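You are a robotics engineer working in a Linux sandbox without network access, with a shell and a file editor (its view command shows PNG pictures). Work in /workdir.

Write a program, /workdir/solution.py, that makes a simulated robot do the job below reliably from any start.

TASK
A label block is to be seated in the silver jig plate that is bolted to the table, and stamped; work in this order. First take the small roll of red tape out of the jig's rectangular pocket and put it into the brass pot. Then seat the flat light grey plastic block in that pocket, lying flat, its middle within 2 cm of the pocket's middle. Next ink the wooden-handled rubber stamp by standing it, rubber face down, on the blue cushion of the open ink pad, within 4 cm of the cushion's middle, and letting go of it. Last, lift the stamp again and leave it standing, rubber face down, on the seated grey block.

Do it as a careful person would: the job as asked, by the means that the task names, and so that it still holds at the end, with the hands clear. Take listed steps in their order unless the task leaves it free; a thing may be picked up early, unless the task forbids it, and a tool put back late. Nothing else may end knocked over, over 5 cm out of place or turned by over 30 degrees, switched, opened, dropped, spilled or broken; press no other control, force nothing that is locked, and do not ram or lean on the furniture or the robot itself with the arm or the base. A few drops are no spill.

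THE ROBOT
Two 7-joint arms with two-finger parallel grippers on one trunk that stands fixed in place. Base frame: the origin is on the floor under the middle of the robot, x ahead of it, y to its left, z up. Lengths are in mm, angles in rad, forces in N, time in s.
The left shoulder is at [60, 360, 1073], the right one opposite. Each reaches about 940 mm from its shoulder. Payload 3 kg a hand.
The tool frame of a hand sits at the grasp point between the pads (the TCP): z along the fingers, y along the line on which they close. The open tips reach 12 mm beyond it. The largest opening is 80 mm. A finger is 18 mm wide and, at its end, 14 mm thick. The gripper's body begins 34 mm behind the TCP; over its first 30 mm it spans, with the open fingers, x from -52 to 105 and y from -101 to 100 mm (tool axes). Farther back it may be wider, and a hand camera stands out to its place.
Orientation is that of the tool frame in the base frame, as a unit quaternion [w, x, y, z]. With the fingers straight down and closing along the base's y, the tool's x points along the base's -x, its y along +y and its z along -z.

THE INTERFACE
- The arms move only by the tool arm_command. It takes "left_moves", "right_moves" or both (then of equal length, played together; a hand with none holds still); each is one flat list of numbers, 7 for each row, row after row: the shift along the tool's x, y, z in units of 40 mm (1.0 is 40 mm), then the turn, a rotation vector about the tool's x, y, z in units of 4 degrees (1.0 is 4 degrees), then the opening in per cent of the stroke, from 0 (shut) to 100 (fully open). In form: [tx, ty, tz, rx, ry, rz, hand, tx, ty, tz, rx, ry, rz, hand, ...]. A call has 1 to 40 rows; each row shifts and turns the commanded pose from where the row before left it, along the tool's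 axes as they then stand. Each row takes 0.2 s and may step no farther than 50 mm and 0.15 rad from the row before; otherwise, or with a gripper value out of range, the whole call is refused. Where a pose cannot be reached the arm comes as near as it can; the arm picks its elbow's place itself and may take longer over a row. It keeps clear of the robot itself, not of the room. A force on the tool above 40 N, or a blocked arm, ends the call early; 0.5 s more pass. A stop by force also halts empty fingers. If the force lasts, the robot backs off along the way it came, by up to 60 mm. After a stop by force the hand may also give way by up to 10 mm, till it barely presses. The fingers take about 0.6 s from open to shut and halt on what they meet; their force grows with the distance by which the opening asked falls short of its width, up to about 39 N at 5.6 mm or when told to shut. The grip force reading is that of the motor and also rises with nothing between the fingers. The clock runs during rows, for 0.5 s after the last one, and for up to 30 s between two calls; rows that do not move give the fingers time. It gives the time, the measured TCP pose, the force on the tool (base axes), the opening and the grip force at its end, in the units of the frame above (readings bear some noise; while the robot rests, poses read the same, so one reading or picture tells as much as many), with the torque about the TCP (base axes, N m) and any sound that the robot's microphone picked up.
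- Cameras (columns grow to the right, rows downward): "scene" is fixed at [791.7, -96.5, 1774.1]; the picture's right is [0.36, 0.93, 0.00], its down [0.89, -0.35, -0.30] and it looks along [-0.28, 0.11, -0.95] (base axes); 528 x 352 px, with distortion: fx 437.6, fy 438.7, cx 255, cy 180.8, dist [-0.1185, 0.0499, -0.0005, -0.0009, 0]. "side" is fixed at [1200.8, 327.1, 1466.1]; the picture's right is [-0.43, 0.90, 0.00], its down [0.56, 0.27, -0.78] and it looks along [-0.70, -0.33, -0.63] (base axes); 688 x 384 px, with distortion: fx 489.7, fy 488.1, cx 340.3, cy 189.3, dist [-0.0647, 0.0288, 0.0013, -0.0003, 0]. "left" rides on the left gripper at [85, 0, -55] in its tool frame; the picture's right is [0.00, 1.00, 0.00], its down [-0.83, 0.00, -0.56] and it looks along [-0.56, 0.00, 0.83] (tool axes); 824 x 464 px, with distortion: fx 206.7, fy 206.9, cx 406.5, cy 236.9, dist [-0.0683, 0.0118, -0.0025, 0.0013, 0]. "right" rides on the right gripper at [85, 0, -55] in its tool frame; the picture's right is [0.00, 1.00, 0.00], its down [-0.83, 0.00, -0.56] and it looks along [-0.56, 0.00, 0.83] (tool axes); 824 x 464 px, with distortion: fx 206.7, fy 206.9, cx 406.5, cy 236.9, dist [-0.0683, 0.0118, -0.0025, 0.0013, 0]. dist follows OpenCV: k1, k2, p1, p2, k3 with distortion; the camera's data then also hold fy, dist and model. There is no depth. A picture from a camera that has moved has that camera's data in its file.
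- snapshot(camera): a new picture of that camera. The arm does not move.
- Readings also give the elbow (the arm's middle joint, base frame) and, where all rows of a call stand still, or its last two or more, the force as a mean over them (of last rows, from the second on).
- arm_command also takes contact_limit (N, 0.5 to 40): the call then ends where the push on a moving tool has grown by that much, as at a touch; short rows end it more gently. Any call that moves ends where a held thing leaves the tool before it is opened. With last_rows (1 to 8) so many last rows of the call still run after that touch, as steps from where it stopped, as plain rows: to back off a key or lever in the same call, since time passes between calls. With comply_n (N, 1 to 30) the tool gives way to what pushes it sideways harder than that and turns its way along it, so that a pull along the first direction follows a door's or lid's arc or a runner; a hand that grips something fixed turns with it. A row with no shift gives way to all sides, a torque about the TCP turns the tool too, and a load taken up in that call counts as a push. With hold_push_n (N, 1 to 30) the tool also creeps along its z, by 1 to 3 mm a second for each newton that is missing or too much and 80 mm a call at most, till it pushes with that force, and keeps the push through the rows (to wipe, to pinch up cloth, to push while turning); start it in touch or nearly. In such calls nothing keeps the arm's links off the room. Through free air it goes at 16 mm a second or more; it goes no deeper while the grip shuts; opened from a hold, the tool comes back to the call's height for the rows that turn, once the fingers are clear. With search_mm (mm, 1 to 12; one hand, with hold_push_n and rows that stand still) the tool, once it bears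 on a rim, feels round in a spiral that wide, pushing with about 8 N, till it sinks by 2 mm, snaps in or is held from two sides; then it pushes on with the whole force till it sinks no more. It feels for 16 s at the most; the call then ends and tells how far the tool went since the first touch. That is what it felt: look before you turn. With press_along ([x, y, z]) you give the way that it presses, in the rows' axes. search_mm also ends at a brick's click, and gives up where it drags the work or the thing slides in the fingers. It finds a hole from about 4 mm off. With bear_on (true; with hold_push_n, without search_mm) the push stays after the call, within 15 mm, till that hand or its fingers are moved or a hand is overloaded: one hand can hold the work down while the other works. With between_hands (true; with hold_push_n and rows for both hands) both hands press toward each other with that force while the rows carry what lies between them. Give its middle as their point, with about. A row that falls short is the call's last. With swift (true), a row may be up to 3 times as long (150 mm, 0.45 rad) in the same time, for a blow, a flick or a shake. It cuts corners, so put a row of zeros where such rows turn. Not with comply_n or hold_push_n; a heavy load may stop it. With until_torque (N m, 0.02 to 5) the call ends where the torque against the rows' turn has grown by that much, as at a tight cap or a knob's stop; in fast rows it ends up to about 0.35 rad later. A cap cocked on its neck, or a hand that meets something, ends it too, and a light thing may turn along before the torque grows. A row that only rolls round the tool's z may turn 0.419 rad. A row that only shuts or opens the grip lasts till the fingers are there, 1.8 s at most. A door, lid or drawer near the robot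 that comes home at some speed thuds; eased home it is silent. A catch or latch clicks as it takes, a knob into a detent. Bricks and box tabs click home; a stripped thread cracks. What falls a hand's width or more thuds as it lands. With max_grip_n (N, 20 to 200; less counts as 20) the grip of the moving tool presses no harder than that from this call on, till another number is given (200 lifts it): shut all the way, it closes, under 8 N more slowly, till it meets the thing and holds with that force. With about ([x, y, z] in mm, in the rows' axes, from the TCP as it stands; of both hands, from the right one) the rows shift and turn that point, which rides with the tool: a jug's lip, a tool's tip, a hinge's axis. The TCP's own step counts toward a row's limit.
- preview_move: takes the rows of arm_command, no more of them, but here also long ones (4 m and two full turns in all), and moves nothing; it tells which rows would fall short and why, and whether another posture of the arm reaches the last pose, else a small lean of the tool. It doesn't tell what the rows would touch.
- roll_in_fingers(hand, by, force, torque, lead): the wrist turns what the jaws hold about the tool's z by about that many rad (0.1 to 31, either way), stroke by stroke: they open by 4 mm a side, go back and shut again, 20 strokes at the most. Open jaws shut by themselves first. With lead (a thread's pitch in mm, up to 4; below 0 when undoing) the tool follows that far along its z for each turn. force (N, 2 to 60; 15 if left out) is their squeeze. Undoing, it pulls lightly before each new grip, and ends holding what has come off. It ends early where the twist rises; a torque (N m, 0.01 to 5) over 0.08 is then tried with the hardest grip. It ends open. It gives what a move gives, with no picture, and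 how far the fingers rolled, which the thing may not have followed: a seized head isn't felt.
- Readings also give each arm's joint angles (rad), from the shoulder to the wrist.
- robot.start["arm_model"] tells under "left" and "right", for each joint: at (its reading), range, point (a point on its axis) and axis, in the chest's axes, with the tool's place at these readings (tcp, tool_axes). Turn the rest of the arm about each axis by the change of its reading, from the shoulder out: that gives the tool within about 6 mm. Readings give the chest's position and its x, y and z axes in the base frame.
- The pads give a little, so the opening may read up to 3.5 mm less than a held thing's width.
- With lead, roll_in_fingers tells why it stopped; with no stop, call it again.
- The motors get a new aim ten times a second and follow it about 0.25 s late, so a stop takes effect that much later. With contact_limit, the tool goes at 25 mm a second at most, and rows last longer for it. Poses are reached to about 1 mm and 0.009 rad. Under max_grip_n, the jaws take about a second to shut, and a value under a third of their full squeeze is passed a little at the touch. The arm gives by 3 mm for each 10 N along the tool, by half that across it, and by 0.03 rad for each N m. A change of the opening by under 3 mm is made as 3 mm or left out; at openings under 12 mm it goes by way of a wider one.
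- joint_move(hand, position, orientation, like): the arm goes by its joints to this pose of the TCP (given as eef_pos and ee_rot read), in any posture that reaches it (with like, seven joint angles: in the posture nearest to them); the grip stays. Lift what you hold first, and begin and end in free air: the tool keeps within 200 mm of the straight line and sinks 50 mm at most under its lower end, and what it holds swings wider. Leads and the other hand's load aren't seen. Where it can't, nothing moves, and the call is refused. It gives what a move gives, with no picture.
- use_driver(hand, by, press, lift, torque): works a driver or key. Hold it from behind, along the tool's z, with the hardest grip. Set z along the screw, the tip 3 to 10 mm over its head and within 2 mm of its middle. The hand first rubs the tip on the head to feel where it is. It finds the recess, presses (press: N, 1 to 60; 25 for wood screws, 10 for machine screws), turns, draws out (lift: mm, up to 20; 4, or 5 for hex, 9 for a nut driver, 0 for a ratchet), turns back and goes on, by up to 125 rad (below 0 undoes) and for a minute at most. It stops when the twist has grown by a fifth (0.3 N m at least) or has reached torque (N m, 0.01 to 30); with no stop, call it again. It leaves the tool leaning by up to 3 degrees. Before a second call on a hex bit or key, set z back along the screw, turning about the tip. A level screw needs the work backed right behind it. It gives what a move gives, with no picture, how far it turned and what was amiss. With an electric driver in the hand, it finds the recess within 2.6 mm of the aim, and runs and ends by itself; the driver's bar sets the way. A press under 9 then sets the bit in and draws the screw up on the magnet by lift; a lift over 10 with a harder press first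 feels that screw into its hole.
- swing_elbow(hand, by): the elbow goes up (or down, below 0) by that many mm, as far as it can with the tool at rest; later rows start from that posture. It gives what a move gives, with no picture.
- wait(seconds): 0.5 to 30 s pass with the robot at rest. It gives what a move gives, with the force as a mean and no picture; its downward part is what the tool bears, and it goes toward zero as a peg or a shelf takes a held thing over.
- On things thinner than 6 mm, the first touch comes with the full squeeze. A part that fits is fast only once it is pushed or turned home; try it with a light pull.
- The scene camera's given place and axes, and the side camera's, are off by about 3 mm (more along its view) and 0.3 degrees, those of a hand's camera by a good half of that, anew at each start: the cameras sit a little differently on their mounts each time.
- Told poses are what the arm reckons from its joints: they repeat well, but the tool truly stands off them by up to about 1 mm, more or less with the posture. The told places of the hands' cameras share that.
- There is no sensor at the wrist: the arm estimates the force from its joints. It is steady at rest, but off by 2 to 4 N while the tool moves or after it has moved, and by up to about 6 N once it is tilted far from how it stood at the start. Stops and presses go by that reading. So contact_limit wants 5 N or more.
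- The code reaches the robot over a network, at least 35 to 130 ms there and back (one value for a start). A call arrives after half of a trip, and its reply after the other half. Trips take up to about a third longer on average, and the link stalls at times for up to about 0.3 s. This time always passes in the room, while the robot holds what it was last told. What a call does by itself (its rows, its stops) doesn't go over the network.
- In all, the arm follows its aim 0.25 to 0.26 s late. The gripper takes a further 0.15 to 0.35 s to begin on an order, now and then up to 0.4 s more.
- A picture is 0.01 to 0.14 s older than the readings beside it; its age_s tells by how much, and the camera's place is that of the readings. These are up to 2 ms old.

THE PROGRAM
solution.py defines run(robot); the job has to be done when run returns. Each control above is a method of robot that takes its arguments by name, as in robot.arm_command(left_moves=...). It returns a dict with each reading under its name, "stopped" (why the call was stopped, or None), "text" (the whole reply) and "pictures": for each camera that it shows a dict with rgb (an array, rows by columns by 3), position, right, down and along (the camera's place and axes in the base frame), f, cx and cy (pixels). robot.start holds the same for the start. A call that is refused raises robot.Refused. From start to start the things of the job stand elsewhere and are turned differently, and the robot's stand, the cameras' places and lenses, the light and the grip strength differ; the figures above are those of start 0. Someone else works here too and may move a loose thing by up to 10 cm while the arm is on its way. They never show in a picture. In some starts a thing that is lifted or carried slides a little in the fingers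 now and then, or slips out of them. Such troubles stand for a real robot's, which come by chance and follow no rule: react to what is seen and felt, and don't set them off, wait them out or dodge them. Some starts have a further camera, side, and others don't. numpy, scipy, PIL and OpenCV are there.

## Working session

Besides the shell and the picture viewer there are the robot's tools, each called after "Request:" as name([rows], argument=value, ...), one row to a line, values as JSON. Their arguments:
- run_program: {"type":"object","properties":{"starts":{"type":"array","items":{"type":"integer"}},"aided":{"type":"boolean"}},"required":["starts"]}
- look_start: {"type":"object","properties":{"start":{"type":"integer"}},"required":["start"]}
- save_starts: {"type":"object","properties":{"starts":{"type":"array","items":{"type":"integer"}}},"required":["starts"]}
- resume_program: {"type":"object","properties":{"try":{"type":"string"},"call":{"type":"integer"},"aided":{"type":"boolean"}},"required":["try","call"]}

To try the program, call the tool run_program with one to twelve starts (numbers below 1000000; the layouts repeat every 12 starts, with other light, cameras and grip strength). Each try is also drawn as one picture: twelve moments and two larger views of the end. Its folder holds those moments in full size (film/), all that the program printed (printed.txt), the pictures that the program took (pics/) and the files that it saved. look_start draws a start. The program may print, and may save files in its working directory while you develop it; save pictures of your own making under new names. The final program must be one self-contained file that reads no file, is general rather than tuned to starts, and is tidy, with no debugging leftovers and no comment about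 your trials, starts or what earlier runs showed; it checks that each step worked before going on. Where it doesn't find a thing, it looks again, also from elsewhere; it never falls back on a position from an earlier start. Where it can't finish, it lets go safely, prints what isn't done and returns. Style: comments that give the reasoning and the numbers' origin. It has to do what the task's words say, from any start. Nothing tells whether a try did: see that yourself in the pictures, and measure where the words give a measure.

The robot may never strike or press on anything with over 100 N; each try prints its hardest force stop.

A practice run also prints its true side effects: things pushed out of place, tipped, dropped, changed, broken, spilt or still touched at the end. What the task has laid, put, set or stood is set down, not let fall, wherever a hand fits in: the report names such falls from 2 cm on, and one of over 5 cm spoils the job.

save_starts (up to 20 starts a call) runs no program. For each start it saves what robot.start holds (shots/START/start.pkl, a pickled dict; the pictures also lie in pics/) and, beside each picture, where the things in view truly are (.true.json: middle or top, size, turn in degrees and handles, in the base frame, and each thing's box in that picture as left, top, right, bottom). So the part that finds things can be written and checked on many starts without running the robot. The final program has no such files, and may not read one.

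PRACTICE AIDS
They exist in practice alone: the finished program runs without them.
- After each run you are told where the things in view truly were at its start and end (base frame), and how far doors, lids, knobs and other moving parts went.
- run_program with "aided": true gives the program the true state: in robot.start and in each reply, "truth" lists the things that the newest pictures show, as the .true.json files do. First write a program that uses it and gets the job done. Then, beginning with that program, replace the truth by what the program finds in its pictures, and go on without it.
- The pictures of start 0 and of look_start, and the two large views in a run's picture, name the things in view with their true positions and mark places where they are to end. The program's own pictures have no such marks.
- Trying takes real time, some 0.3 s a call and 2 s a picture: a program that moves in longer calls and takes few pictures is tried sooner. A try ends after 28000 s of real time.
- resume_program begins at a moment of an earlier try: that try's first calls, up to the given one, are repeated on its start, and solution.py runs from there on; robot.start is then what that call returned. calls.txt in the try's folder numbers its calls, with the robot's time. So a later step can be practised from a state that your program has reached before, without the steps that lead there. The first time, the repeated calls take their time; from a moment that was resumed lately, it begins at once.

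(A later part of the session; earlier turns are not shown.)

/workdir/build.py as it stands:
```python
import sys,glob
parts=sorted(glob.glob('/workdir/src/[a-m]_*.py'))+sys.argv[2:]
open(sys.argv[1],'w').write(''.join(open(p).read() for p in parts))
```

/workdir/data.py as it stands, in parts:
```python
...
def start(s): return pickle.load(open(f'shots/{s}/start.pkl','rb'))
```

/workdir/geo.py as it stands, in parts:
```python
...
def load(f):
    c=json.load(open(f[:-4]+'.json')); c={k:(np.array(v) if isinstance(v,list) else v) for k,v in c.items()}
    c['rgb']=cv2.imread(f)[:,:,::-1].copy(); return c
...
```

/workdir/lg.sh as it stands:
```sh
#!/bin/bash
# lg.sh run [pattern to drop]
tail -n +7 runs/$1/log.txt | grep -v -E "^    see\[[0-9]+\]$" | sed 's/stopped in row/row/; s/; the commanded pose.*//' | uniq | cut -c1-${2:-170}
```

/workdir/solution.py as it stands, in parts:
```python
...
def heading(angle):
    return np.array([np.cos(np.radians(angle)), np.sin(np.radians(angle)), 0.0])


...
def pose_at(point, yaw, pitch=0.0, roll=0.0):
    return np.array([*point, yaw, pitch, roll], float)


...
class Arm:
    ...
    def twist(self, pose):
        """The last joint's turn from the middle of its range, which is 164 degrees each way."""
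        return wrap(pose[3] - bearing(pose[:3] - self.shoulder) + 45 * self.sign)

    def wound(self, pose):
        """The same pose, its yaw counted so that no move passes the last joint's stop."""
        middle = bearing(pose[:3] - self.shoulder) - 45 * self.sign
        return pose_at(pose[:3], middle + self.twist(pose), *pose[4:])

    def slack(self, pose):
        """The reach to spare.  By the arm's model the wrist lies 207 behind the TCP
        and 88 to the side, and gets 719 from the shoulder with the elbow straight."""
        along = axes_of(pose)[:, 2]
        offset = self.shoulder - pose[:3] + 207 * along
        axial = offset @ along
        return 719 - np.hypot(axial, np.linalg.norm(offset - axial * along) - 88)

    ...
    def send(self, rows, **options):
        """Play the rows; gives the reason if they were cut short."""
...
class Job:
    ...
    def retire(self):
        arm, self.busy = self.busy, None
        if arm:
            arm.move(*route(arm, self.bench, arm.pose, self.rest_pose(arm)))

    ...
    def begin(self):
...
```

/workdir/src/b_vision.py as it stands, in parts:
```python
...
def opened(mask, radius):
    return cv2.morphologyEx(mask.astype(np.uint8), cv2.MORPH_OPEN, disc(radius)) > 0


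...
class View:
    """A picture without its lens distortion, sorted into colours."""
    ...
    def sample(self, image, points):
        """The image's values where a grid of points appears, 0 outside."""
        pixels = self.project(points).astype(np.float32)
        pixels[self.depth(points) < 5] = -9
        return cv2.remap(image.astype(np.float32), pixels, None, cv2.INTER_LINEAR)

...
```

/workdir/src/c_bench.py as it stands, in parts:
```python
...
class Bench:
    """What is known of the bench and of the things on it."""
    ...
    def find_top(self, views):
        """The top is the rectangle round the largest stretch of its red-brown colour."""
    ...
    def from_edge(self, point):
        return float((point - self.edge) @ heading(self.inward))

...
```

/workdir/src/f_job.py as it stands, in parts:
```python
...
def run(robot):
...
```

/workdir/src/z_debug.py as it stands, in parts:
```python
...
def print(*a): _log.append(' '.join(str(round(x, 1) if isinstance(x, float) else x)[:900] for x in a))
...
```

```bash
cd /workdir && ls runs; ./lg.sh 012_start5 200 | head -90; ls runs/012_start5/pics | head -50
```

```text
002_start0
003_start0
004_start0
005_start0
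006_start0
007_start1
010_start0
011_start0
012_start0
012_start1
012_start2
012_start3
012_start4
012_start5
    see[5] | pad e[-7.5  4.5] -1.0d q0.80 ±13 | jig e[-7.4  5. ] -0.1d q1.41 ±12 | block e[-6.9  5.3] -0.1d q1.42 ±12 | pot e[-4.8  4.4] q0.92 ±13 | tape e[-7.3  3.9] q0.94 ±12 | stamp e[-4.6  6. ] 3.
  > transfer [5] t=6 tape pot
      preview: right hand would fall short: row 2, 3, 4 (row 2: joint 4 at its end (1 is at the shoulder); short by 99.0 mm and 0.192 rad; another posture of the arm reaches t
      preview: right hand would fall short: row 2, 3, 4, 5 (row 2: joint 4 at its end (1 is at the shoulder); short by 109.0 mm and 0.175 rad; another posture of the arm reach
Setback: the right arm did not get through: it fell short
  > survey [12] t=14
    see[14] | pad e[-7.5  4.4] -0.1d q0.79 ±13 | block e[-7.1  5.2] -0.1d q1.43 ±12 | pot e[-4.7  4.1] q0.91 ±13 | stamp e[-5.   6.1] 1.6d q0.94 ±13 MISSING ['tape']
    see[17] | tape e[4.3 1.5] q0.94 ±11
  > transfer [17] t=24 tape pot
    see[20] | tape e[-0.5 -0.8] q0.92 ±5
  > pick [22] t=29 right [ 255.5 -606.8  811.5  -90.    30.     0. ]
  > set_down [26] t=36 right []
      true tape [ 450. -576.  835.] yaw 0 tilt 90  [29]
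    hold tape moved [0.3 0.  4.4] 0.1d q0.98 err [ 0.1  4.7 -1.7] tilt 89.8 true 90
   down -2.3 True
      true tape [ 442. -579.  811.] yaw 0 tilt 90  [35]
    see[35] | tape e[0.2 3.5] q0.96 ±5 LYING
  > transfer [35] t=46 tape pot
    see[38] | tape e[ 0.6 -0.4] q0.95 ±6 LYING
  > pick [40] t=53 right [ 435.9 -579.9  836.1    3.9   15.     0. ]
  > set_down [44] t=60 right ['pot']
      true tape [ 527. -468.  908.] yaw 0 tilt 90  [47]
    hold tape moved [ 3.3  0.  -0.5] 0.0d q0.95 err [-4.2  0.3  0.2] tilt 89.7 true 90
    see[47] | pot e[ 1.9 -0.3] q0.96 ±7
      true tape [ 537. -473.  906.] yaw -15 tilt 89  [50]
    hold tape moved [ 6.2 -0.   5.6] 0.0d q0.85 err [-10.2   2.3  -4.7] tilt 89.9 true 89
    see[50] | pot e[ 1.  -0.7] q0.96 ±6
   down -5.4 False
      true tape [ 541. -476.  815.] yaw -15 tilt 90  [56]
      true pot [ 539. -475.  820.] yaw -49 tilt 0  [56]
    see[56] | tape e[-9.   3.3] q0.00 ±6 LYING
    see[59] | jig e[ 2.7 -0.5] 0.1d q1.48 ±6
    see[62] | block e[0.6 0.1] 0.2d q1.39 ±6
Setback: the edge of the bench is not in sight
  > survey [64] t=86
    see[66] | pad e[-7.2  4.8] -0.7d q0.79 ±13 | block e[-7.1  5.2] -0.1d q1.38 ±12 | stamp e[-7.7  8.4] 7.6d q0.75 ±13 MISSING ['pot']
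    see[69] | pot e[-0.3  0.1] q0.96 ±7
    see[72] | jig e[2.  0.2] 0.1d q1.52 ±6
    see[75] | block e[-1.5 -0.1] 0.7d q1.40 ±6
Setback: the edge of the bench is not in sight
  > survey [77] t=108
    see[79] | pad e[-7.5  4.4] -0.1d q0.79 ±13 | block e[-7.1  5.3] -0.1d q1.42 ±12 | stamp e[-8.1  9.5] 10.9d q0.73 ±13 MISSING ['pot']
    see[82] | pot e[-0.4 -0.3] q0.96 ±7
    see[85] | jig e[-1.1 -2.5] 0.1d q1.52 ±6
    see[88] | block e[-1.9  0.1] 0.5d q1.41 ±6
Setback: the edge of the bench is not in sight
  > survey [90] t=131
    see[92] | pad e[-7.5  4.4] -0.1d q0.79 ±13 | block e[-7.1  5.4] -0.2d q1.42 ±12 | stamp e[-7.9  8.9] 10.8d q0.75 ±13 MISSING ['pot']
    see[95] | pot e[-0.6 -0.5] q0.96 ±7
    see[98] | jig e[ 1.1 -0.1] -0.0d q1.51 ±6
    see[101] | block e[-1.6  0.5] 0.8d q1.40 ±6
Setback: the edge of the bench is not in sight
  > survey [103] t=153
    see[105] | pad e[-7.5  4.3] -0.1d q0.79 ±13 | block e[-7.1  5.4] -0.2d q1.43 ±12 | stamp e[-7.8  9.2] 8.0d q0.77 ±13 MISSING ['pot']
    see[108] | pot e[-0.7 -0.2] q0.96 ±7
    see[111] | jig e[-0.9 -2.3] 0.3d q1.54 ±6
    see[114] | block e[-1.6  0.5] 0.8d q1.41 ±6
Setback: the edge of the bench is not in sight
  > survey [116] t=175
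    see[118] | pad e[-7.1  4.8] -0.7d q0.79 ±13 | block e[-7.   5.4] -0.2d q1.42 ±12 | stamp e[-7.3  8.5] 8.1d q0.76 ±13 MISSING ['pot']
    see[121] | pot e[-0.7 -0.3] q0.96 ±7
    see[124] | jig e[-1.1 -2.2] 0.2d q1.53 ±6
    see[127] | block e[-1.7  0.9] 0.9d q1.42 ±6
Setback: the edge of the bench is not in sight
  > survey [129] t=198
    see[131] | pad e[-7.4  4.4] -0.1d q0.79 ±13 | block e[-6.9  5.4] -0.2d q1.42 ±12 | stamp e[-7.4  8.7] 6.8d q0.76 ±13 MISSING ['pot']
    see[134] | pot e[-0.3 -0.2] q0.95 ±7
    see[137] | jig e[-1.4 -2.2] 0.4d q1.53 ±6
    see[140] | block e[-1.2  0.5] 0.6d q1.42 ±6
Setback: the edge of the bench is not in sight
  > survey [142] t=220
    see[144] | pad e[-7.5  4.4] -0.1d q0.79 ±13 | block e[-7.1  5.3] -0.1d q1.42 ±12 | stamp e[-7.8  9.5] 10.7d q0.76 ±13 MISSING ['pot']
    see[147] | pot e[-0.  -0.2] q0.95 ±7
    see[150] | jig e[-0.9 -1.9] 0.6d q1.53 ±6
    see[153] | block e[-1.8  0.4] 0.9d q1.40 ±6
Setback: the edge of the bench is not in sight
  > survey [155] t=243
    see[157] | pad e[-7.3  4.5] -0.1d q0.80 ±13 | block e[-7.1  5.3] -0.1d q1.42 ±12 | stamp e[-7.4  8.8] 10.7d q0.77 ±13 MISSING ['pot']
    see[160] | pot e[-0.  -0.8] q0.96 ±7
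    see[163] | jig e[ 1.4 -0.1] -0.1d q1.53 ±6
    see[166] | block e[-1.5  0.4] 0.8d q1.41 ±6
Setback: the edge of the bench is not in sight
  > survey [168] t=265
    see[170] | pad e[-7.3  4.5] -0.1d q0.80 ±13 | block e[-7.1  5.3] -0.1d q1.42 ±12 | stamp e[-7.6  8.7] 8.1d q0.76 ±13 MISSING ['pot']
    see[173] | pot e[ 0.1 -0.5] q0.95 ±7
    see[176] | jig e[-1.  -2.4] 0.4d q1.52 ±6
    see[179] | block e[-1.1  0.2] 0.6d q1.41 ±6
Setback: the edge of the bench is not in sight
  > survey [181] t=287
    see[183] | pad e[-7.6  4.3] -0.1d q0.81 ±13 | block e[-7.1  5.3] -0.1d q1.42 ±12 | stamp e[-7.6  9.2] 10.9d q0.76 ±13 MISSING ['pot']
000_left.json
000_left.png
000_right.json
000_right.png
000_scene.json
000_scene.png
000_side.json
000_side.png
004_scene.json
004_scene.png
005_right.json
005_right.png
006_left.json
006_left.png
017_scene.json
017_scene.png
021_right.json
021_right.png
024_right.json
024_right.png
036_right.json
036_right.png
043_right.json
043_right.png
047_right.json
047_right.png
058_right.json
058_right.png
061_right.json
061_right.png
068_right.json
068_right.png
072_right.json
072_right.png
075_right.json
075_right.png
081_scene.json
081_scene.png
085_right.json
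085_right.png
088_right.json
088_right.png
092_right.json
092_right.png
097_scene.json
097_scene.png
101_right.json
101_right.png
104_right.json
104_right.png
```

```bash
cd /workdir && ./lg.sh 012_start0 220 | head -50; cat data.py; python3 -c "
import data,pprint
s=data.start(0)
pprint.pprint(s['arm_model'],width=200)
print(s.keys())
"
```

```text
    see[5] | pad e[-1.4 -3. ] 0.6d q0.79 ±12 | jig e[-2.3 -3.5] -0.1d q1.38 ±11 | block e[-1.8 -3.2] -0.1d q1.52 ±11 | pot e[-1.  -2.6] q0.91 ±12 | tape e[-2.2 -3.6] q0.82 ±11 | stamp e[-1.2 -2.4] 0.9d q0.93 ±11
  > transfer [5] t=7 tape pot
    see[8] | tape e[-0.   0.4] q0.95 ±5
  > pick [10] t=18 right [ 658.9 -194.3  811.5  165.    30.     0. ]
  > set_down [14] t=25 right []
      true tape [799. -49. 837.] yaw 90 tilt 90  [17]
    hold tape moved [ 2.4  0.  -2. ] -1.0d q0.98 err [ 0.3 -0.1  3.1] tilt 88.8 true 90
      STOP 20 row 3 (right hand): the arm was blocked (forearm on something outside)
   down 28.3 True
      true tape [800. -50. 835.] yaw 91 tilt 91  [24]
    hold tape moved [-0.2 -0.  -0.1] 0.3d q0.98 err [ 0.3 -0.1  2.8] tilt 89.6 true 91
      STOP 27 row 2 (right hand): the arm was blocked (forearm on something outside)
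   down 26.1 True
    hold tape moved [ 0.3 -0.   0. ] 0.2d q0.97 err [0.5 0.3 2.1] tilt 89.8 true 91
      STOP 34 row 3 (right hand): the arm was blocked (forearm on something outside)
   down 37.7 True
Setback: the tape catches on something on its way down
  > set_down [35] t=42 right []
      true tape [800. -50. 832.] yaw 90 tilt 90  [38]
    hold tape moved [-0.1 -0.   0.4] -0.2d q0.97 err [ 0.2 -0.2  3. ] tilt 89.7 true 90
      STOP 41 row 3 (right hand): the arm was blocked (forearm on something outside)
   down 26.6 True
      STOP 44 row 4 (right hand): the arm was blocked (forearm on something outside)
      STOP 45 row 3 (right hand): the arm was blocked (forearm on something outside)
  > survey [48] t=53
      true tape [847. -48. 794.] yaw 41 tilt 9  [50]
    see[50] | pad e[-1.4 -2.8] 1.7d q0.80 ±12 | block e[-1.8 -3.4] -0.1d q1.52 ±11 | pot e[-1.3 -2.6] q0.90 ±12 | tape e[-1.4 -2.7] q0.85 ±11 | stamp e[-1.2 -2.2] -0.8d q0.93 ±11
  > transfer [50] t=61 tape pot
      preview: right hand would fall short: row 6, 7 (row 6: the arm is stretched; short by 1.0 mm and 0.087 rad; another posture of the arm reaches the last pose)
      preview: right hand would fall short: row 6, 7 (row 6: the arm is stretched; short by 2.0 mm and 0.157 rad; another posture of the arm reaches the last pose)
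      preview: right hand would fall short: row 7, 8 (row 7: the arm is stretched; short by 12.0 mm and 0.75 rad; another posture of the arm reaches the last pose)
      preview: right hand would fall short: row 7, 8, 9 (row 7: the arm is stretched; short by 7.0 mm and 0.454 rad; another posture of the arm reaches the last pose)
      preview: right hand would fall short: row 7, 8, 9 (row 7: the arm is stretched; short by 5.0 mm and 0.436 rad; another posture of the arm reaches the last pose)
      preview: right hand would fall short: row 6, 7 (row 6: the arm is stretched; short by 5.0 mm and 0.297 rad; another posture of the arm reaches the last pose)
      preview: right hand would fall short: row 7, 8, 9, 10 (row 7: the arm is stretched; short by 3.0 mm and 0.262 rad; another posture of the arm reaches the last pose)
      preview: right hand would fall short: row 7, 8, 9 (row 7: the arm is stretched; short by 5.0 mm and 0.454 rad; another posture of the arm reaches the last pose)
Setback: no hand can take the tape on
  > survey [58] t=61
    see[59] | pad e[-0.6 -2.6] 1.5d q0.79 ±12 | block e[-1.8 -3.3] -0.2d q1.52 ±11 | pot e[-1.  -2.7] q0.90 ±12 | tape e[-1.1 -2.5] q0.86 ±11 | stamp e[-1.3 -2.2] 1.4d q0.92 ±11
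  > transfer [59] t=61 tape pot
      preview: right hand would fall short: row 6, 7, 8 (row 6: the arm is stretched; short by 1.0 mm and 0.087 rad; another posture of the arm reaches the last pose)
      preview: right hand would fall short: row 7, 8 (row 7: the arm is stretched; short by 13.0 mm and 0.768 rad; another posture of the arm reaches the last pose)
      preview: right hand would fall short: row 6, 7 (row 6: the arm is stretched; short by 2.0 mm and 0.157 rad; another posture of the arm reaches the last pose)
      preview: right hand would fall short: row 7, 8, 9 (row 7: the arm is stretched; short by 7.0 mm and 0.454 rad; another posture of the arm reaches the last pose)
      preview: right hand would fall short: row 7, 8, 9 (row 7: the arm is stretched; short by 6.0 mm and 0.436 rad; another posture of the arm reaches the last pose)
      preview: right hand would fall short: row 6, 7 (row 6: the arm is stretched; short by 7.0 mm and 0.332 rad; another posture of the arm reaches the last pose)
      preview: right hand would fall short: row 7, 8, 9, 10 (row 7: the arm is stretched; short by 3.0 mm and 0.262 rad; another posture of the arm reaches the last pose)
Setback: no hand can take the tape on
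  > survey [66] t=61
    see[67] | pad e[-0.9 -2.4] -0.7d q0.80 ±12 | block e[-1.8 -3.2] -0.1d q1.51 ±11 | pot e[-1.1 -2.6] q0.90 ±12 | tape e[-1.4 -2.9] q0.86 ±11 | stamp e[-1.2 -2.5] 0.1d q0.92 ±11
import json,glob,pickle,os,numpy as np
def starts(): return sorted(int(x) for x in os.listdir('shots'))
_lay={}
def truth_of(s):
    k=s%12
    if k not in _lay:
        T={}
        for s2 in starts():
            if s2%12==k:
                for f in glob.glob(f'shots/{s2}/pics/*.true.json'):
                    for t in json.load(open(f))['things']: T[t['name']+('_top' if 'top' in t else '')]=t
        N={'insulating tape':'tape','brass oil pot':'pot','plastic test coupon':'block','pocket of the coupon jig_top':'jig','rubber stamp':'stamp','ink pad_top':'cushion','ink pad':'pad','spindle tool':'spindle'}
        _lay[k]={N[n]:np.array(t.get('centre',t.get('top'))+[t['yaw']]) for n,t in T.items() if n in N}
    return _lay[k]
def start(s): return pickle.load(open(f'shots/{s}/start.pkl','rb'))
{'left': {'at': [0.15429, -0.2433, 0.12025, 2.16578, 0.03072, 1.21737, 0.26023],
          'axis': [[0.0, 0.0, -1.0], [0.1536, 0.9881, 0.0], [0.2381, -0.037, -0.9705], [0.2675, 0.9631, 0.0289], [-0.9067, 0.2415, 0.3459], [0.2573, 0.9663, 0.0], [-0.0002, 0.0001, 1.0]],
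          'point': [[60.0, 360.0, 0.0], [60.0, 360.0, 0.0], [-15.2, 371.7, 306.7], [61.8, 349.7, 326.4], [436.9, 247.2, 271.0], [436.9, 247.2, 271.0], [521.9, 224.5, 164.0]],
          'range': [[-2.86234, 2.86234], [-1.72788, 1.72788], [-2.86234, 2.86234], [0.10472, 3.03687], [-2.86234, 2.86234], [-0.57596, 3.12414], [-3.64774, 2.07694]],
          'slides': [False, False, False, False, False, False, False],
          'tcp': [521.9, 224.5, 64.0],
          'tool_axes': [[-1.0, 0.0, -0.0002], [0.0, 1.0, -0.0001], [0.0002, -0.0001, -1.0]]},
 'right': {'at': [0.06807, -0.07557, 0.08744, 2.13471, 0.00733, 1.08176, 0.15202],
           'axis': [[0.0, 0.0, 1.0], [-0.068, 0.9977, 0.0], [-0.0753, -0.0051, 0.9972], [-0.1546, 0.988, -0.0066], [0.8728, 0.1334, -0.4695], [-0.1512, 0.9885, -0.0001], [0.0003, -0.0001, -1.0]],
           'point': [[60.0, -360.0, 0.0], [60.0, -360.0, 0.0], [36.2, -361.6, 315.1], [117.5, -348.9, 321.3], [490.8, -291.2, 213.8], [490.8, -291.2, 213.8], [577.9, -277.9, 106.9]],
           'range': [[-2.86234, 2.86234], [-1.72788, 1.72788], [-2.86234, 2.86234], [0.10472, 3.03687], [-2.86234, 2.86234], [-0.57596, 3.12414], [-3.64774, 2.07694]],
           'slides': [False, False, False, False, False, False, False],
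           'tcp': [577.9, -277.9, 6.9],
           'tool_axes': [[-1.0, 0.0002, -0.0003], [0.0002, 1.0, -0.0001], [0.0003, -0.0001, -1.0]]}}
dict_keys(['stopped', 'text', 'time_s', 'left_eef_pos', 'left_ee_rot', 'left_force', 'left_ft_torque', 'left_finger_gap', 'left_grasp_force', 'left_joint angles', 'left_elbow', 'right_eef_pos', 'right_ee_rot', 'right_force', 'right_ft_torque', 'right_finger_gap', 'right_grasp_force', 'right_joint angles', 'right_elbow', 'chest position', 'chest axes', 'pictures', 'arm_model'])
```

View /workdir/runs/012_start5/pics/061_right.png

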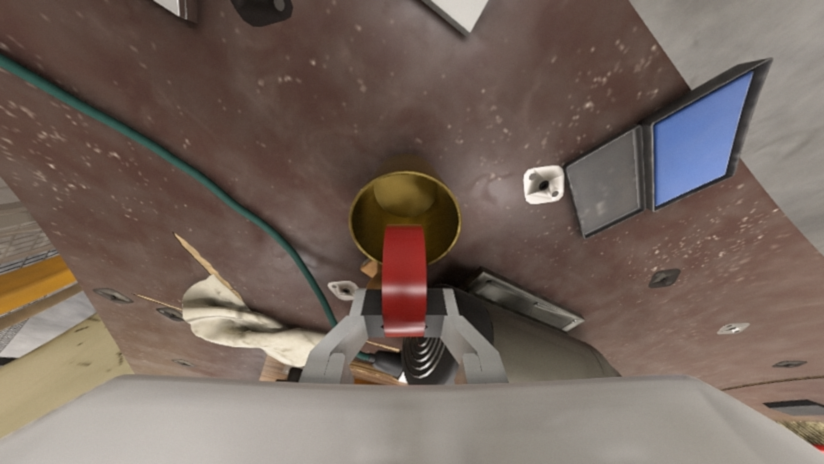

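View /workdir/runs/012_start5/pics/004_scene.png

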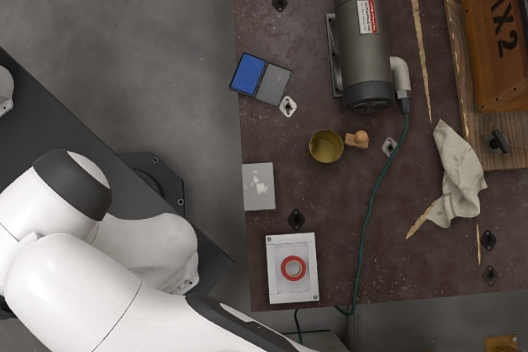

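```bash
cd /workdir && cat grid.py; head -c 1500 runs/012_start5/calls.txt; echo; cat runs/012_start5/pics/061_right.json; ls runs/012_start5
```

```text
import sys,cv2,numpy as np
# grid.py out ncols scale files...
out,n,sc=sys.argv[1],int(sys.argv[2]),float(sys.argv[3])
ims=[]
for f in sys.argv[4:]:
    crop=None
    if ':' in f: f,crop=f.split(':'); crop=[int(x) for x in crop.split(',')]
    im=cv2.imread(f)
    if crop: im=im[crop[1]:crop[3],crop[0]:crop[2]]
    im=cv2.resize(im,None,fx=sc,fy=sc,interpolation=cv2.INTER_CUBIC if sc>1 else cv2.INTER_AREA)
    cv2.putText(im,f.split('/')[-1][:-4],(3,14),0,0.5,(0,255,255),1)
    ims.append(im)
H=max(i.shape[0] for i in ims);W=max(i.shape[1] for i in ims)
ims=[cv2.copyMakeBorder(i,0,H-i.shape[0],0,W-i.shape[1],cv2.BORDER_CONSTANT) for i in ims]
while len(ims)%n: ims.append(ims[0]*0)
cv2.imwrite(out,np.vstack([np.hstack(ims[i:i+n]) for i in range(0,len(ims),n)]))
1 3.0 s arm_command
2 5.6 s arm_command
3 5.6 s snapshot
4 5.7 s snapshot
5 5.9 s snapshot
6 7.8 s preview_move
7 7.8 s preview_move
8 7.9 s preview_move
9 7.9 s preview_move
10 11.7 s arm_command
11 12.8 s arm_command
12 13.5 s arm_command
13 16.9 s arm_command
14 16.9 s snapshot
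15 17.7 s preview_move
16 23.5 s arm_command
17 23.5 s snapshot
18 24.1 s preview_move
19 27.9 s arm_command
20 27.9 s snapshot
21 28.5 s preview_move
22 29.3 s arm_command
23 30.0 s arm_command
24 33.8 s arm_command
25 35.4 s arm_command
26 36.3 s arm_command
27 36.4 s preview_move
28 40.2 s arm_command
29 40.2 s snapshot
30 40.6 s preview_move
31 41.5 s arm_command
32 43.9 s arm_command
33 45.0 s arm_command
34 46.4 s arm_command
35 46.4 s snapshot
36 46.8 s preview_move
37 51.5 s arm_command
38 51.6 s snapshot
39 51.9 s preview_move
40 52.6 s arm_command
41 53.8 s arm_command
42 57.5 s arm_command
43 59.1 s arm_command
44 60.0 s arm_command
45 60.1 s preview_move
46 62.6 s arm_command
47 62.7 s snapshot
48 63.0 s preview_move
49 64.7 s arm_command
50 64.8 s snapshot
51 65.0 s preview_move
52 65.8 s arm_command
53 71.3 s arm_command
54 72.7 s arm_command
55 74.8 s arm_command
56 74.9 s snapshot
57 75.2 s preview_move
58 78.5 s arm_command
59 78.6 s snapshot
60 79.4 s preview_move
61 82.4 s arm_command
62 82.4 s snapshot
63 84.3 s arm_command
64 85.8 s arm_command
65 91.2 s arm_command
66 91.2 s snapshot
67 92.2 s preview_move
68 97.9 s arm_command
69 98.0 s snapshot
70 98.1 s preview_move
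71 101.9
{"position": [454.5, -450.2, 988.4], "right": [0.2596, 0.9658, -0.0007], "down": [0.7988, -0.2143, 0.5621], "along": [0.5427, -0.1464, -0.8271], "f": 206.7, "cx": 406.5, "cy": 236.9, "fy": 206.9, "dist": [-0.0683, 0.0118, -0.0025, 0.0013, 0], "model": "radial", "age_s": 0.048}calls.txt
film
film.png
log.txt
pics
printed.txt
solution.py
```

```bash
cd /workdir && python3 grid.py /tmp/a.png 2 0.8 runs/012_start5/pics/072_right.png runs/012_start5/pics/075_right.png; cat runs/012_start5/pics/075_right.json; head -7 runs/012_start5/log.txt
```

```text
{"position": [346.0, -402.5, 971.1], "right": [-0.0026, 1.0, 0.0019], "down": [0.9594, 0.0019, 0.282], "along": [0.282, 0.0025, -0.9594], "f": 206.7, "cx": 406.5, "cy": 236.9, "fy": 206.9, "dist": [-0.0683, 0.0118, -0.0025, 0.0013, 0], "model": "radial", "age_s": 0.038}      true tape [ 256. -609.  799.] yaw 52 tilt 0  [3]
      true pot [ 531. -472.  820.] yaw -46 tilt 0  [3]
      true block [ 353. -408.  786.] yaw -135 tilt 0  [3]
      true jig [ 255. -608.  790.] yaw -135 tilt 0  [3]
      true stamp [ 612. -522.  819.] yaw -61 tilt 0  [3]
      true pad [ 560. -189.  794.] yaw -159 tilt 0  [3]
    see[5] | pad e[-7.5  4.5] -1.0d q0.80 ±13 | jig e[-7.4  5. ] -0.1d q1.41 ±12 | block e[-6.9  5.3] -0.1d q1.42 ±12 | pot e[-4.8  4.4] q0.92 ±13 | tape e[-7.3  3.9] q0.94 ±12 | stamp e[-4.6  6. ] 3.0d q0.94 ±13
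```

View /tmp/a.png

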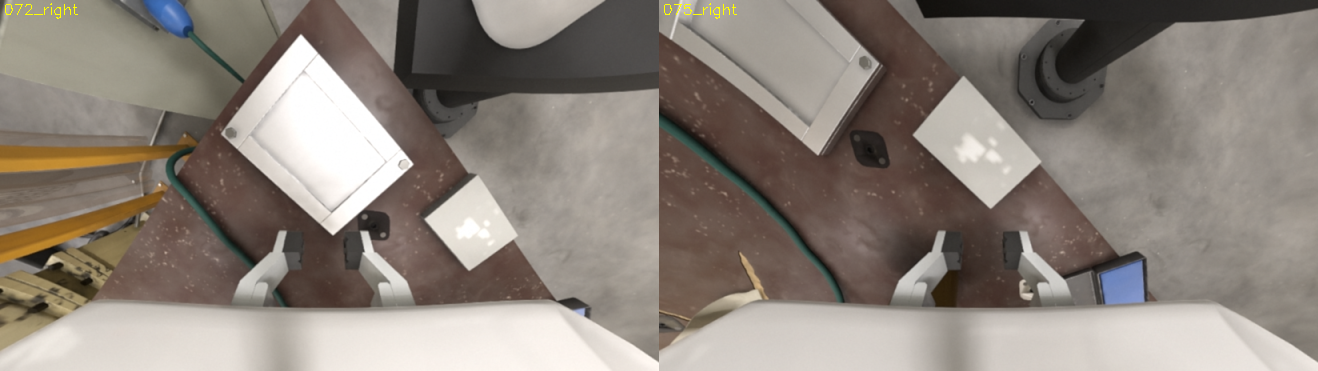

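```bash
cd /workdir && cat > off.py <<'E'
import json,cv2,numpy as np,subprocess,importlib,sys
subprocess.run(['python3','build.py','/tmp/sol_off.py']); sys.path.insert(0,'/tmp')
import sol_off as S
def pic(p):
    d=json.load(open(p+'.json')); d['rgb']=cv2.imread(p+'.png')[...,::-1]; return d
E
cat > /tmp/t.py <<'E'
import sys; sys.path.insert(0,'/workdir')
from off import *
r='runs/012_start5/pics/'
b=S.Bench(); b.find_top([S.View(pic(r+'000_scene'))]); print(b.inward,b.edge)
vs=[S.View(pic(r+n)) for n in ('004_scene','005_right','006_left')]
b.find_top(vs); print(b.inward,b.edge, b.from_edge(np.array([255,-608,780.])))
col=np.any([v.sample(v.table&v.seen,S.GRID+780*S.UP)>0.5 for v in vs],axis=0)
im=np.dstack([col*255,b.top*128,S.opened(col,2)*255]).astype(np.uint8)
cv2.imwrite('/tmp/a.png',cv2.resize(im[::-1,::-1],None,fx=2,fy=2,interpolation=0))
E
python3 /tmp/t.py
```

```text
-45.09598311670248 [ 387.10704576 -306.56053361  780.        ]
-45.0 [582.5 -72.5 780. ] 147.0782104868019
```

View /tmp/a.png

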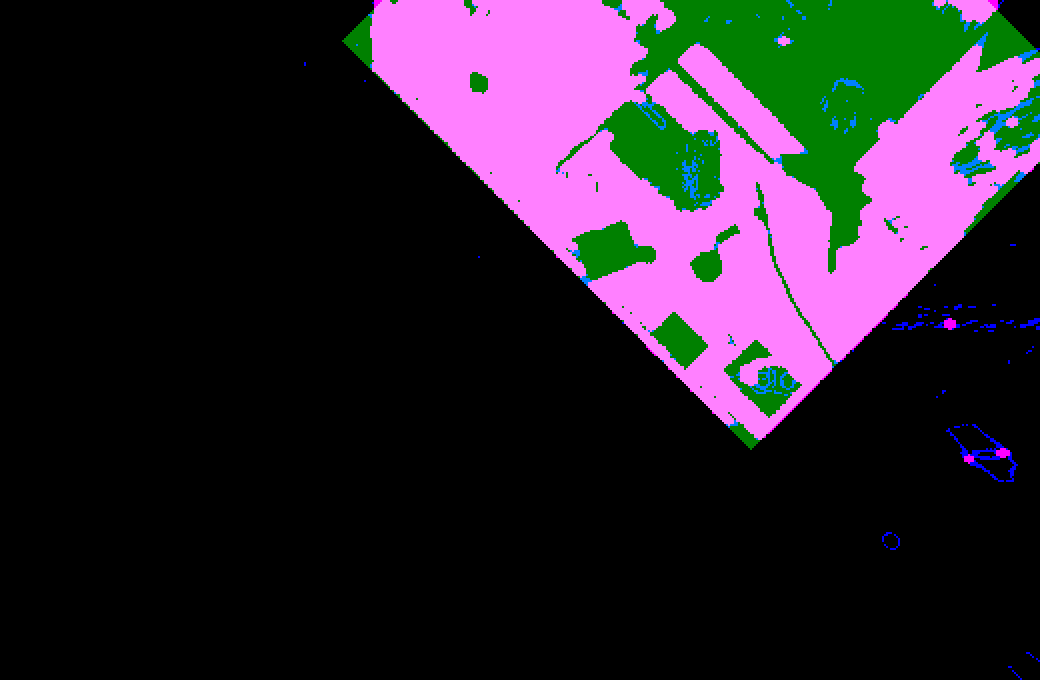

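```bash
cd /workdir && cat > dev/x_joints.py <<'E'

import pickle
def run(robot):
    job = Job(robot); job.begin()
    rng = np.random.default_rng(int(robot.start['right_eef_pos'][0]*10))
    out = []
    for arm in job.arms:
        job.busy = arm
        n = 0
        first = True
        while n < 22:
            r, b = rng.uniform(350, 820), rng.uniform(-20, 45) * -arm.sign
            at = arm.shoulder + r * heading(b); at[2] = rng.uniform(1000, 1040)
            pose = arm.wound(pose_at(at, rng.uniform(0, 360), rng.choice([0, 0, 30, -18, -45, -60])))
            if arm.slack(pose) < 10 or abs(arm.twist(pose)) > 150: continue
            n += 1
            rows = arm.rows([pose], 45, 7)
            pv = robot.preview_move(**{arm.side + '_moves': np.ravel(arm.rows([pose], 300, 45)).tolist()})
            if first: print(pv); first = False
            seq = []
            seq.append((arm.pose, arm.reading[arm.side + '_joint angles'], arm.reading[arm.side + '_elbow']))
            if 'fall short' in pv['text']:
                out.append((arm.side, pose, pv['text'], seq)); continue
            for i in range(0, len(rows), 6):
                st = arm.send(rows[i:i + 6])
                seq.append((arm.pose, arm.reading[arm.side + '_joint angles'], arm.reading[arm.side + '_elbow']))
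                if st: print(st); break
            robot.wait(seconds=2); arm.send([[0.0] * 6 + [100]] * 5)
            seq.append((arm.pose, arm.reading[arm.side + '_joint angles'], arm.reading[arm.side + '_elbow']))
            out.append((arm.side, pose, pv['text'], seq))
        try: job.retire()
        except Setback as e: print(e)
    pickle.dump((robot.start['arm_model'], robot.start['chest position'], out), open('joints.pkl', 'wb'))
E
python3 build.py solution.py dev/x_joints.py
```

```text
(no output)
```

Request:
run_program(starts=[0], aided=true)

```text
start 0: the program ran to its end; ended at 450 s after 286 calls; force stops 0; side effects: none; picture: runs/013_start0/film.png
truly, at the start (base frame, mm): insulating tape middle [656.0, -194.0, 799.0], turned 28.0 degrees; brass oil pot middle [682.0, 135.0, 820.0], turned 138.0 degrees; plastic test coupon middle [630.0, -14.0, 786.0], turned -90.0 degrees; pocket of the coupon jig top [660.0, -200.0, 790.0], turned -90.0 degrees; rubber stamp middle [802.0, 83.0, 819.0], turned -7.0 degrees; ink pad top [635.0, 288.0, 794.0], turned 38.0 degrees; green start button middle [590.0, -585.0, 873.0], slid to -0.0 (shut 0.0, open 5.0); ink pad middle [612.0, 317.0, 788.0], turned 38.0 degrees; speed dial middle [720.0, -620.0, 874.0], turned to 90.0 degrees (shut 0.0, open 270.0); red stop button middle [590.0, -650.0, 873.0], slid to -0.0 (shut 0.0, open 5.0); spindle plug middle [680.0, -484.0, 700.0], turned 180.0 degrees
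truly, at the end (base frame, mm): insulating tape middle [656.0, -194.0, 799.0], turned 28.0 degrees; brass oil pot middle [682.0, 135.0, 820.0], turned 138.0 degrees; plastic test coupon middle [630.0, -14.0, 786.0], turned -90.0 degrees; pocket of the coupon jig top [660.0, -200.0, 790.0], turned -90.0 degrees; rubber stamp middle [802.0, 83.0, 819.0], turned -7.0 degrees; ink pad top [635.0, 288.0, 794.0], turned 38.0 degrees; green start button middle [590.0, -585.0, 873.0], slid to -0.0 (shut 0.0, open 5.0); speed dial middle [720.0, -620.0, 874.0], turned to 90.0 degrees (shut 0.0, open 270.0); red stop button middle [590.0, -650.0, 873.0], slid to -0.0 (shut 0.0, open 5.0); vacuum pump switch middle [720.0, -760.0, 877.0], turned to 0.0 degrees (shut 0.0, open 90.0); vacuum valve lever middle [595.0, -778.0, 889.0], turned to 0.0 degrees (shut 0.0, open 90.0); spindle plug middle [680.0, -484.0, 700.0], turned 180.0 degrees
truly, parts that move: green start button slides from 0 (shut) to 5 (open) mm: -0 at the start, -0 to -0 on the way, -0 at the end; speed dial turns from 0 (shut) to 270 (open) degrees: 90 at the start, 90 to 90 on the way, 90 at the end; red stop button slides from 0 (shut) to 5 (open) mm: -0 at the start, -0 to -0 on the way, -0 at the end; vacuum valve lever turns from 0 (shut) to 90 (open) degrees: 0 at the start, 0 to 0 on the way, 0 at the end; vacuum pump switch turns from 0 (shut) to 90 (open) degrees: 0 at the start, 0 to 0 on the way, 0 at the end; main switch turns from 0 (shut) to 90 (open) degrees: 90 at the start, 90 to 90 on the way, 90 at the end; emergency stop button slides from 0 (shut) to 8 (open) mm: 0 at the start, 0 to 0 on the way, 0 at the end; spindle shaft turns from 0 (shut) to 360 (open) degrees: 0 at the start,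 0 to 0 on the way, 0 at the end
90.0, -585.0, 873.0], 'handles': [[590.0, -585.0, 878.0]], 'moves': 'slides', 'axis': [0.0, 0.0, -1.0], 'now': -0.0, 'shut_open': [0.0, 5.0]}, {'name': 'vacuum valve lever', 'centre': [595.0, -778.0, 889.0], 'handles': [[595.0, -750.0, 894.0]], 'moves': 'turns', 'axis': [0.0, 0.0, -1.0], 'pivot': [595.0, -800.0, 864.0], 'now': 0.0, 'shut_open': [0.0, 90.0]}], 'pictures': {}}
the right arm did not get through: it fell short
{'stopped': None, 'text': 'every row is in reach', 'every row is in reach': '', 'truth': [{'name': 'insulating tape', 'centre': [656.0, -194.0, 799.0], 'size': [62.0, 62.0, 19.0], 'yaw': 28.0, 'tilt': 0, 'foot_top_z': [790.0, 809.0]}, {'name': 'brass oil pot', 'centre': [682.0, 135.0, 820.0], 'size': [84.0, 82.0, 80.0], 'yaw': 138.0, 'tilt': 0, 'foot_top_z': [780.0, 860.0]}, {'name': 'plastic test coupon', 'centre': [630.0, -14.0, 786.0], 'size': [120.0, 80.0, 12.0], 'yaw': -90.0, 'tilt': 0, 'foot_top_z': [780.0, 792.0]}, {'name': 'pocket of the coupon jig', 'top': [660.0, -200.0, 790.0], 'size': [124.0, 84.0], 'yaw': -90.0}, {'name': 'rubber stamp', 'centre': [802.0, 83.0, 819.0], 'size': [62.0, 32.0, 78.0], 'yaw': -7.0, 'tilt': 0, 'foot_top_z': [780.0, 858.0], 'handles': [[802.0, 83.0, 841.0]]}, {'name': 'ink pad', 'top': [635.0, 288.0, 794.0], 'size': [96.0, 58.0], 'yaw': 38.0}, {'name': 'green start button', 'centre': [590.0, -585.0, 873.0], 'handles': [[590.0, -585.0, 878.0]], 'moves': 'slides', 'axis': [0.0, 0.0, -1.0], 'now': -0.0, 'shut_open': [0.0, 5.0]}, {'name': 'speed dial', 'centre': [720.0, -620.0, 874.0], 'handles': [[720.0, -620.0, 880.0]], 'moves': 'turns', 'axis': [0.0, 0.0, -1.0], 'pivot': [720.0, -620.0, 864.0], 'now': 90.0, 'shut_open': [0.0, 270.0]}, {'name': 'red stop button', 'centre': [590.0, -650.0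, 873.0], 'handles': [[590.0, -650.0, 878.0]], 'moves': 'slides', 'axis': [0.0, 0.0, -1.0], 'now': -0.0, 'shut_open': [0.0, 5.0]}, {'name': 'vacuum pump switch', 'centre': [720.0, -760.0, 877.0], 'handles': [[720.0, -760.0, 883.0]], 'moves': 'turns', 'axis': [0.0, 0.0, -1.0], 'pivot': [720.0, -760.0, 864.0], 'now': 0.0, 'shut_open': [0.0, 90.0]}, {'name': 'vacuum valve lever', 'centre': [595.0, -778.0, 889.0], 'handles': [[595.0, -750.0, 894.0]], 'moves': 'turns', 'axis': [0.0, 0.0, -1.0], 'pivot': [595.0, -800.0, 864.0], 'now': 0.0, 'shut_open': [0.0, 90.0]}, {'name': 'spindle plug', 'centre': [680.0, -484.0, 700.0], 'size': [40.0, 40.0, 66.0], 'yaw': 180.0, 'tilt': 90, 'foot_top_z': [680.0, 720.0]}], 'pictures': {}}
```

```bash
cd /workdir && python3 -c "
import pickle,numpy as np
np.set_printoptions(precision=0,suppress=True,linewidth=200)
m,c,out=pickle.load(open('runs/013_start0/joints.pkl','rb'))
for side,pose,txt,seq in out:
    print(side[0],pose,'FAIL '+txt[35:110] if 'short' in txt else '', np.degrees(seq[-2][1]) if len(seq)>1 else '', np.degrees(seq[-1][1]) if len(seq)>1 else '',np.array(seq[-1][2]))
"
```

```text
r [ 481. -283. 1025.  119.    0.    0.]  [  30.  -19.  -19.  145.   -7.   53. -103.] [  30.  -19.  -19.  145.   -7.   53. -103.] [  50. -397. 1397.]
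r [ 402. -141. 1039.  204.  -60.    0.]  [  40.  -32.  -13.  161. -146.   13.  -37.] [  40.  -32.  -13.  161. -145.   13.  -37.] [  -2. -436. 1384.]
r [ 727. -102. 1037.  120.    0.    0.]  [ 19.  33.   3.  77.  -2.  71. -98.] [ 19.  33.   3.  77.  -2.  71. -98.] [ 285. -277. 1295.]
r [ 763. -458. 1014.  174.    0.    0.]  [ -10.   32.    3.   82.   -2.   66. -182.] [ -10.   32.    3.   82.   -2.   66. -181.] [ 293. -398. 1298.]
r [ 427.  -92. 1034.  158.  -18.    0.]  [  11.  -20.   29.  146.  -10.   43. -112.] [  11.  -20.   28.  146.   -9.   43. -113.] [  15. -329. 1395.]
r [ 436. -361. 1037.  112.   30.    0.]  [   0.  -18.  -11.  143.   22.   73. -132.] [   0.  -18.  -11.  143.   22.   73. -132.] [  38. -376. 1398.]
r [ 649. -486. 1032. -109.    0.    0.]  [-34.  12.  23. 110.  -6.  59. 100.] [-34.  12.  23. 110.  -6.  59. 100.] [ 195. -411. 1366.]
r [ 467.   37. 1027.  195.    0.    0.]  [  -7.   10.   53.  117.  -10.   57. -144.] [  -7.   10.   53.  117.  -10.   57. -144.] [ 172. -308. 1375.]
r [ 449.  -16. 1039.  120.    0.    0.]  [ -8.  -4.  48. 127.   4.  56. -81.] [ -8.  -4.  48. 127.   4.  56. -81.] [ 100. -303. 1392.]
r [ 756.   22. 1024.  -26.   30.    0.]  [ 28.  41.   7.  71. -36.  57.  76.] [ 28.  41.   7.  71. -37.  57.  76.] [ 291. -223. 1259.]
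r [ 742. -416. 1026.   61.   30.    0.]  [-58.  35.  57. 101.  -0.  48. -70.] [-58.  35.  57. 101.  -0.  48. -70.] [ 233. -509. 1307.]
r [ 460. -271. 1006.   53.  -45.    0.]  [-35.  10.  60. 122. -26.  96. -17.] [-35.  10.  60. 122. -26.  96. -17.] [ 179. -356. 1377.]
r [ 616. -479. 1023.   -3.   30.    0.]  [-50.  -2.  39. 139.  21.  14. -26.] [-50.  -2.  39. 139.  21.  14. -26.] [ 134. -367. 1391.]
r [ 495. -467. 1003.  -43.  -45.    0.]  [-58.  17.  40. 112.   8.  95.  25.] [-58.  17.  40. 112.   8.  95.  25.] [ 185. -461. 1357.]
r [ 537. -334. 1027.  146.   30.    0.]  [ -33.    7.   31.  116.   12.   84. -151.] [ -33.    7.   31.  116.   12.   84. -151.] [ 175. -384. 1378.]
r [ 661. -420. 1006.   97.  -45.    0.]  [-23.  17.  30. 113. -60.  68. -58.] [-23.  17.  30. 113. -60.  68. -59.] [ 224. -384. 1355.]
r [ 479. -305. 1036.   87.    0.    0.]  [-21. -21.  28. 144.  11.  56. -88.] [-21. -21.  28. 144.  11.  56. -88.] [  29. -307. 1394.]
r [ 363. -172. 1030.  155.    0.    0.]  [   7.  -35.   25.  155.   17.   58. -136.] [   7.  -35.   25.  155.   17.   58. -136.] [ -61. -340. 1376.]
r [ 518.  -25. 1016.  -11.  -60.    0.]  [-122.  -54.  123.   72.   61.  135.   19.] [-122.  -54.  123.   72.   61.  134.   19.] [ 266. -157. 1224.]
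r [ 769. -594. 1032.  103.    0.    0.]  [-164.  -57.  116.   64.   49.   85. -141.] [-164.  -57.  116.   64.   49.   85. -141.] [ 353. -352. 1217.]
r [ 479. -390. 1038.  -15.    0.    0.]  [-86. -69.  67. 140.  59.  87. -34.] [-86. -68.  67. 139.  59.  87. -34.] [ 118.  -74. 1219.]
r [ 643. -548. 1007.   -2.  -45.    0.]  [-164.  -76.   94.   49.   48.  132.  -43.] [-164.  -76.   94.   48.   48.  133.  -43.] [ 379. -353. 1141.]
l [ 630.  177. 1005.  -12.  -45.    0.]  [ 14.  48.   4.  55.   1. 122.   6.] [ 14.  48.   4.  55.   1. 122.   6.] [ 341.  282. 1221.]
l [ 499.  434. 1000.  -14.    0.    0.]  [ -1. -12.  -8. 143.  -2.  48. -23.] [ -1. -12.  -8. 143.  -2.  48. -22.] [  74.  372. 1399.]
l [ 337.  143. 1012.    1.  -60.    0.]  [ 13.   5.  11. 126.  21. 105.  20.] [ 13.   5.  11. 126.  22. 105.  20.] [ 164.  319. 1380.]
l [ 539.  -31. 1001.  -82.  -18.    0.]  [ 23.  26.  23.  93. -21.  79. -29.] [ 23.  26.  23.  93. -21.  79. -29.] [ 237.  248. 1323.]
l [ 539.  528. 1022.    1.   30.    0.]  [ -7. -11. -11. 149.  29.  14. -43.] [ -7. -11. -10. 149.  28.  14. -43.] [  79.  378. 1399.]
l [ 536.   42. 1005. -100.  -18.    0.]  [ 20.  13.  19. 111. -22.  67. -51.] [ 20.  13.  19. 111. -22.  67. -51.] [ 188.  284. 1364.]
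l [ 577.  519. 1025.   87.   30.    0.]  [-17.   0.   7. 128. -39.  52. 102.] [-17.  -0.   7. 129. -39.  52. 102.] [ 141.  374. 1389.]
l [ 620.  -48. 1011. -123.  -18.    0.]  [ 22.  32.  24.  85. -32.  72. -69.] [ 22.  32.  24.  85. -32.  72. -68.] [ 262.  242. 1301.]
l [ 743.  525. 1019.   54.    0.    0.]  [ -6.  31. -10.  83.   6.  67.  37.] [ -6.  31. -10.  83.   6.  67.  37.] [ 290.  399. 1302.]
l [ 771.   49. 1011. -204.  -45.    0.]  [  -5.   36.   28.   98.  -57.    9. -139.] [  -5.   36.   28.   98.  -57.    9. -139.] [ 305.  342. 1288.]
l [ 588.  259. 1020.  -87.  -45.    0.]  [ 18.  13.   6. 112. -41.  82. -47.] [ 18.  13.   6. 112. -41.  82. -47.] [ 201.  305. 1362.]
l [ 500.  457. 1006. -112.  -18.    0.]  [   4.  -16.  -14.  148.  -29.   41. -100.] [  4. -16. -13. 148. -29.  41. -99.] [  54.  379. 1399.]
l [ 657.  396. 1040. -134.  -60.    0.]  [  4.   3.  -1. 129. -91.  41. -58.] [  4.   3.  -1. 130. -91.  41. -58.] [ 159.  354. 1384.]
l [ 491.  475. 1040.   62.  -45.    0.]  [ -8.   7. -19. 116.  26.  96.  28.] [ -8.   7. -19. 116.  26.  96.  28.] [ 169.  403. 1378.]
l [ 404.   83. 1022.   40.    0.    0.]  [ 15. -16.  23. 142.   8.  53.  74.] [ 16. -16.  23. 142.   8.  53.  73.] [  38.  333. 1398.]
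l [ 875.  451. 1008.   56.   30.    0.]  [ -2.  47.   0.  64. -30.  55.  68.] [ -2.  47.   0.  64. -30.  54.  68.] [ 346.  371. 1230.]
l [ 564.  -33. 1038.  -21.   30.    0.]  [ 12.   9.  26. 123. -31.  23.  42.] [ 12.   9.  26. 123. -31.  23.  42.] [ 171.  300. 1374.]
l [ 544.  229. 1031.   86.    0.    0.]  [  3.  -5.  12. 131.   1.  54. 100.] [  3.  -5.  12. 131.   1.  54. 100.] [ 110.  340. 1395.]
l [ 594.  259. 1029.   66.  -45.    0.]  [ -6.  13.   3. 111.  39.  82.  49.] [ -6.  13.   3. 111.  39.  82.  49.] [ 212.  370. 1362.]
l [ 415.  457. 1030. -166.  -18.    0.]  [  10.  -43.  -30.  165.  -31.   39. -159.] [  10.  -43.  -29.  165.  -31.   39. -159.] [ -91.  429. 1355.]
l [ 575.  164. 1020.  -40.  -45.    0.]  [ 10.  34.  21.  79. -19. 114.  -8.] [ 10.  34.  21.  79. -19. 114.  -8.] [ 292.  289. 1291.]
l [ 478.  304. 1035.  -33.  -18.    0.]  [ -6. -10.  16. 132.  -5.  74. -21.] [ -6. -10.  16. 133.  -5.  74. -21.] [  86.  340. 1398.]
```

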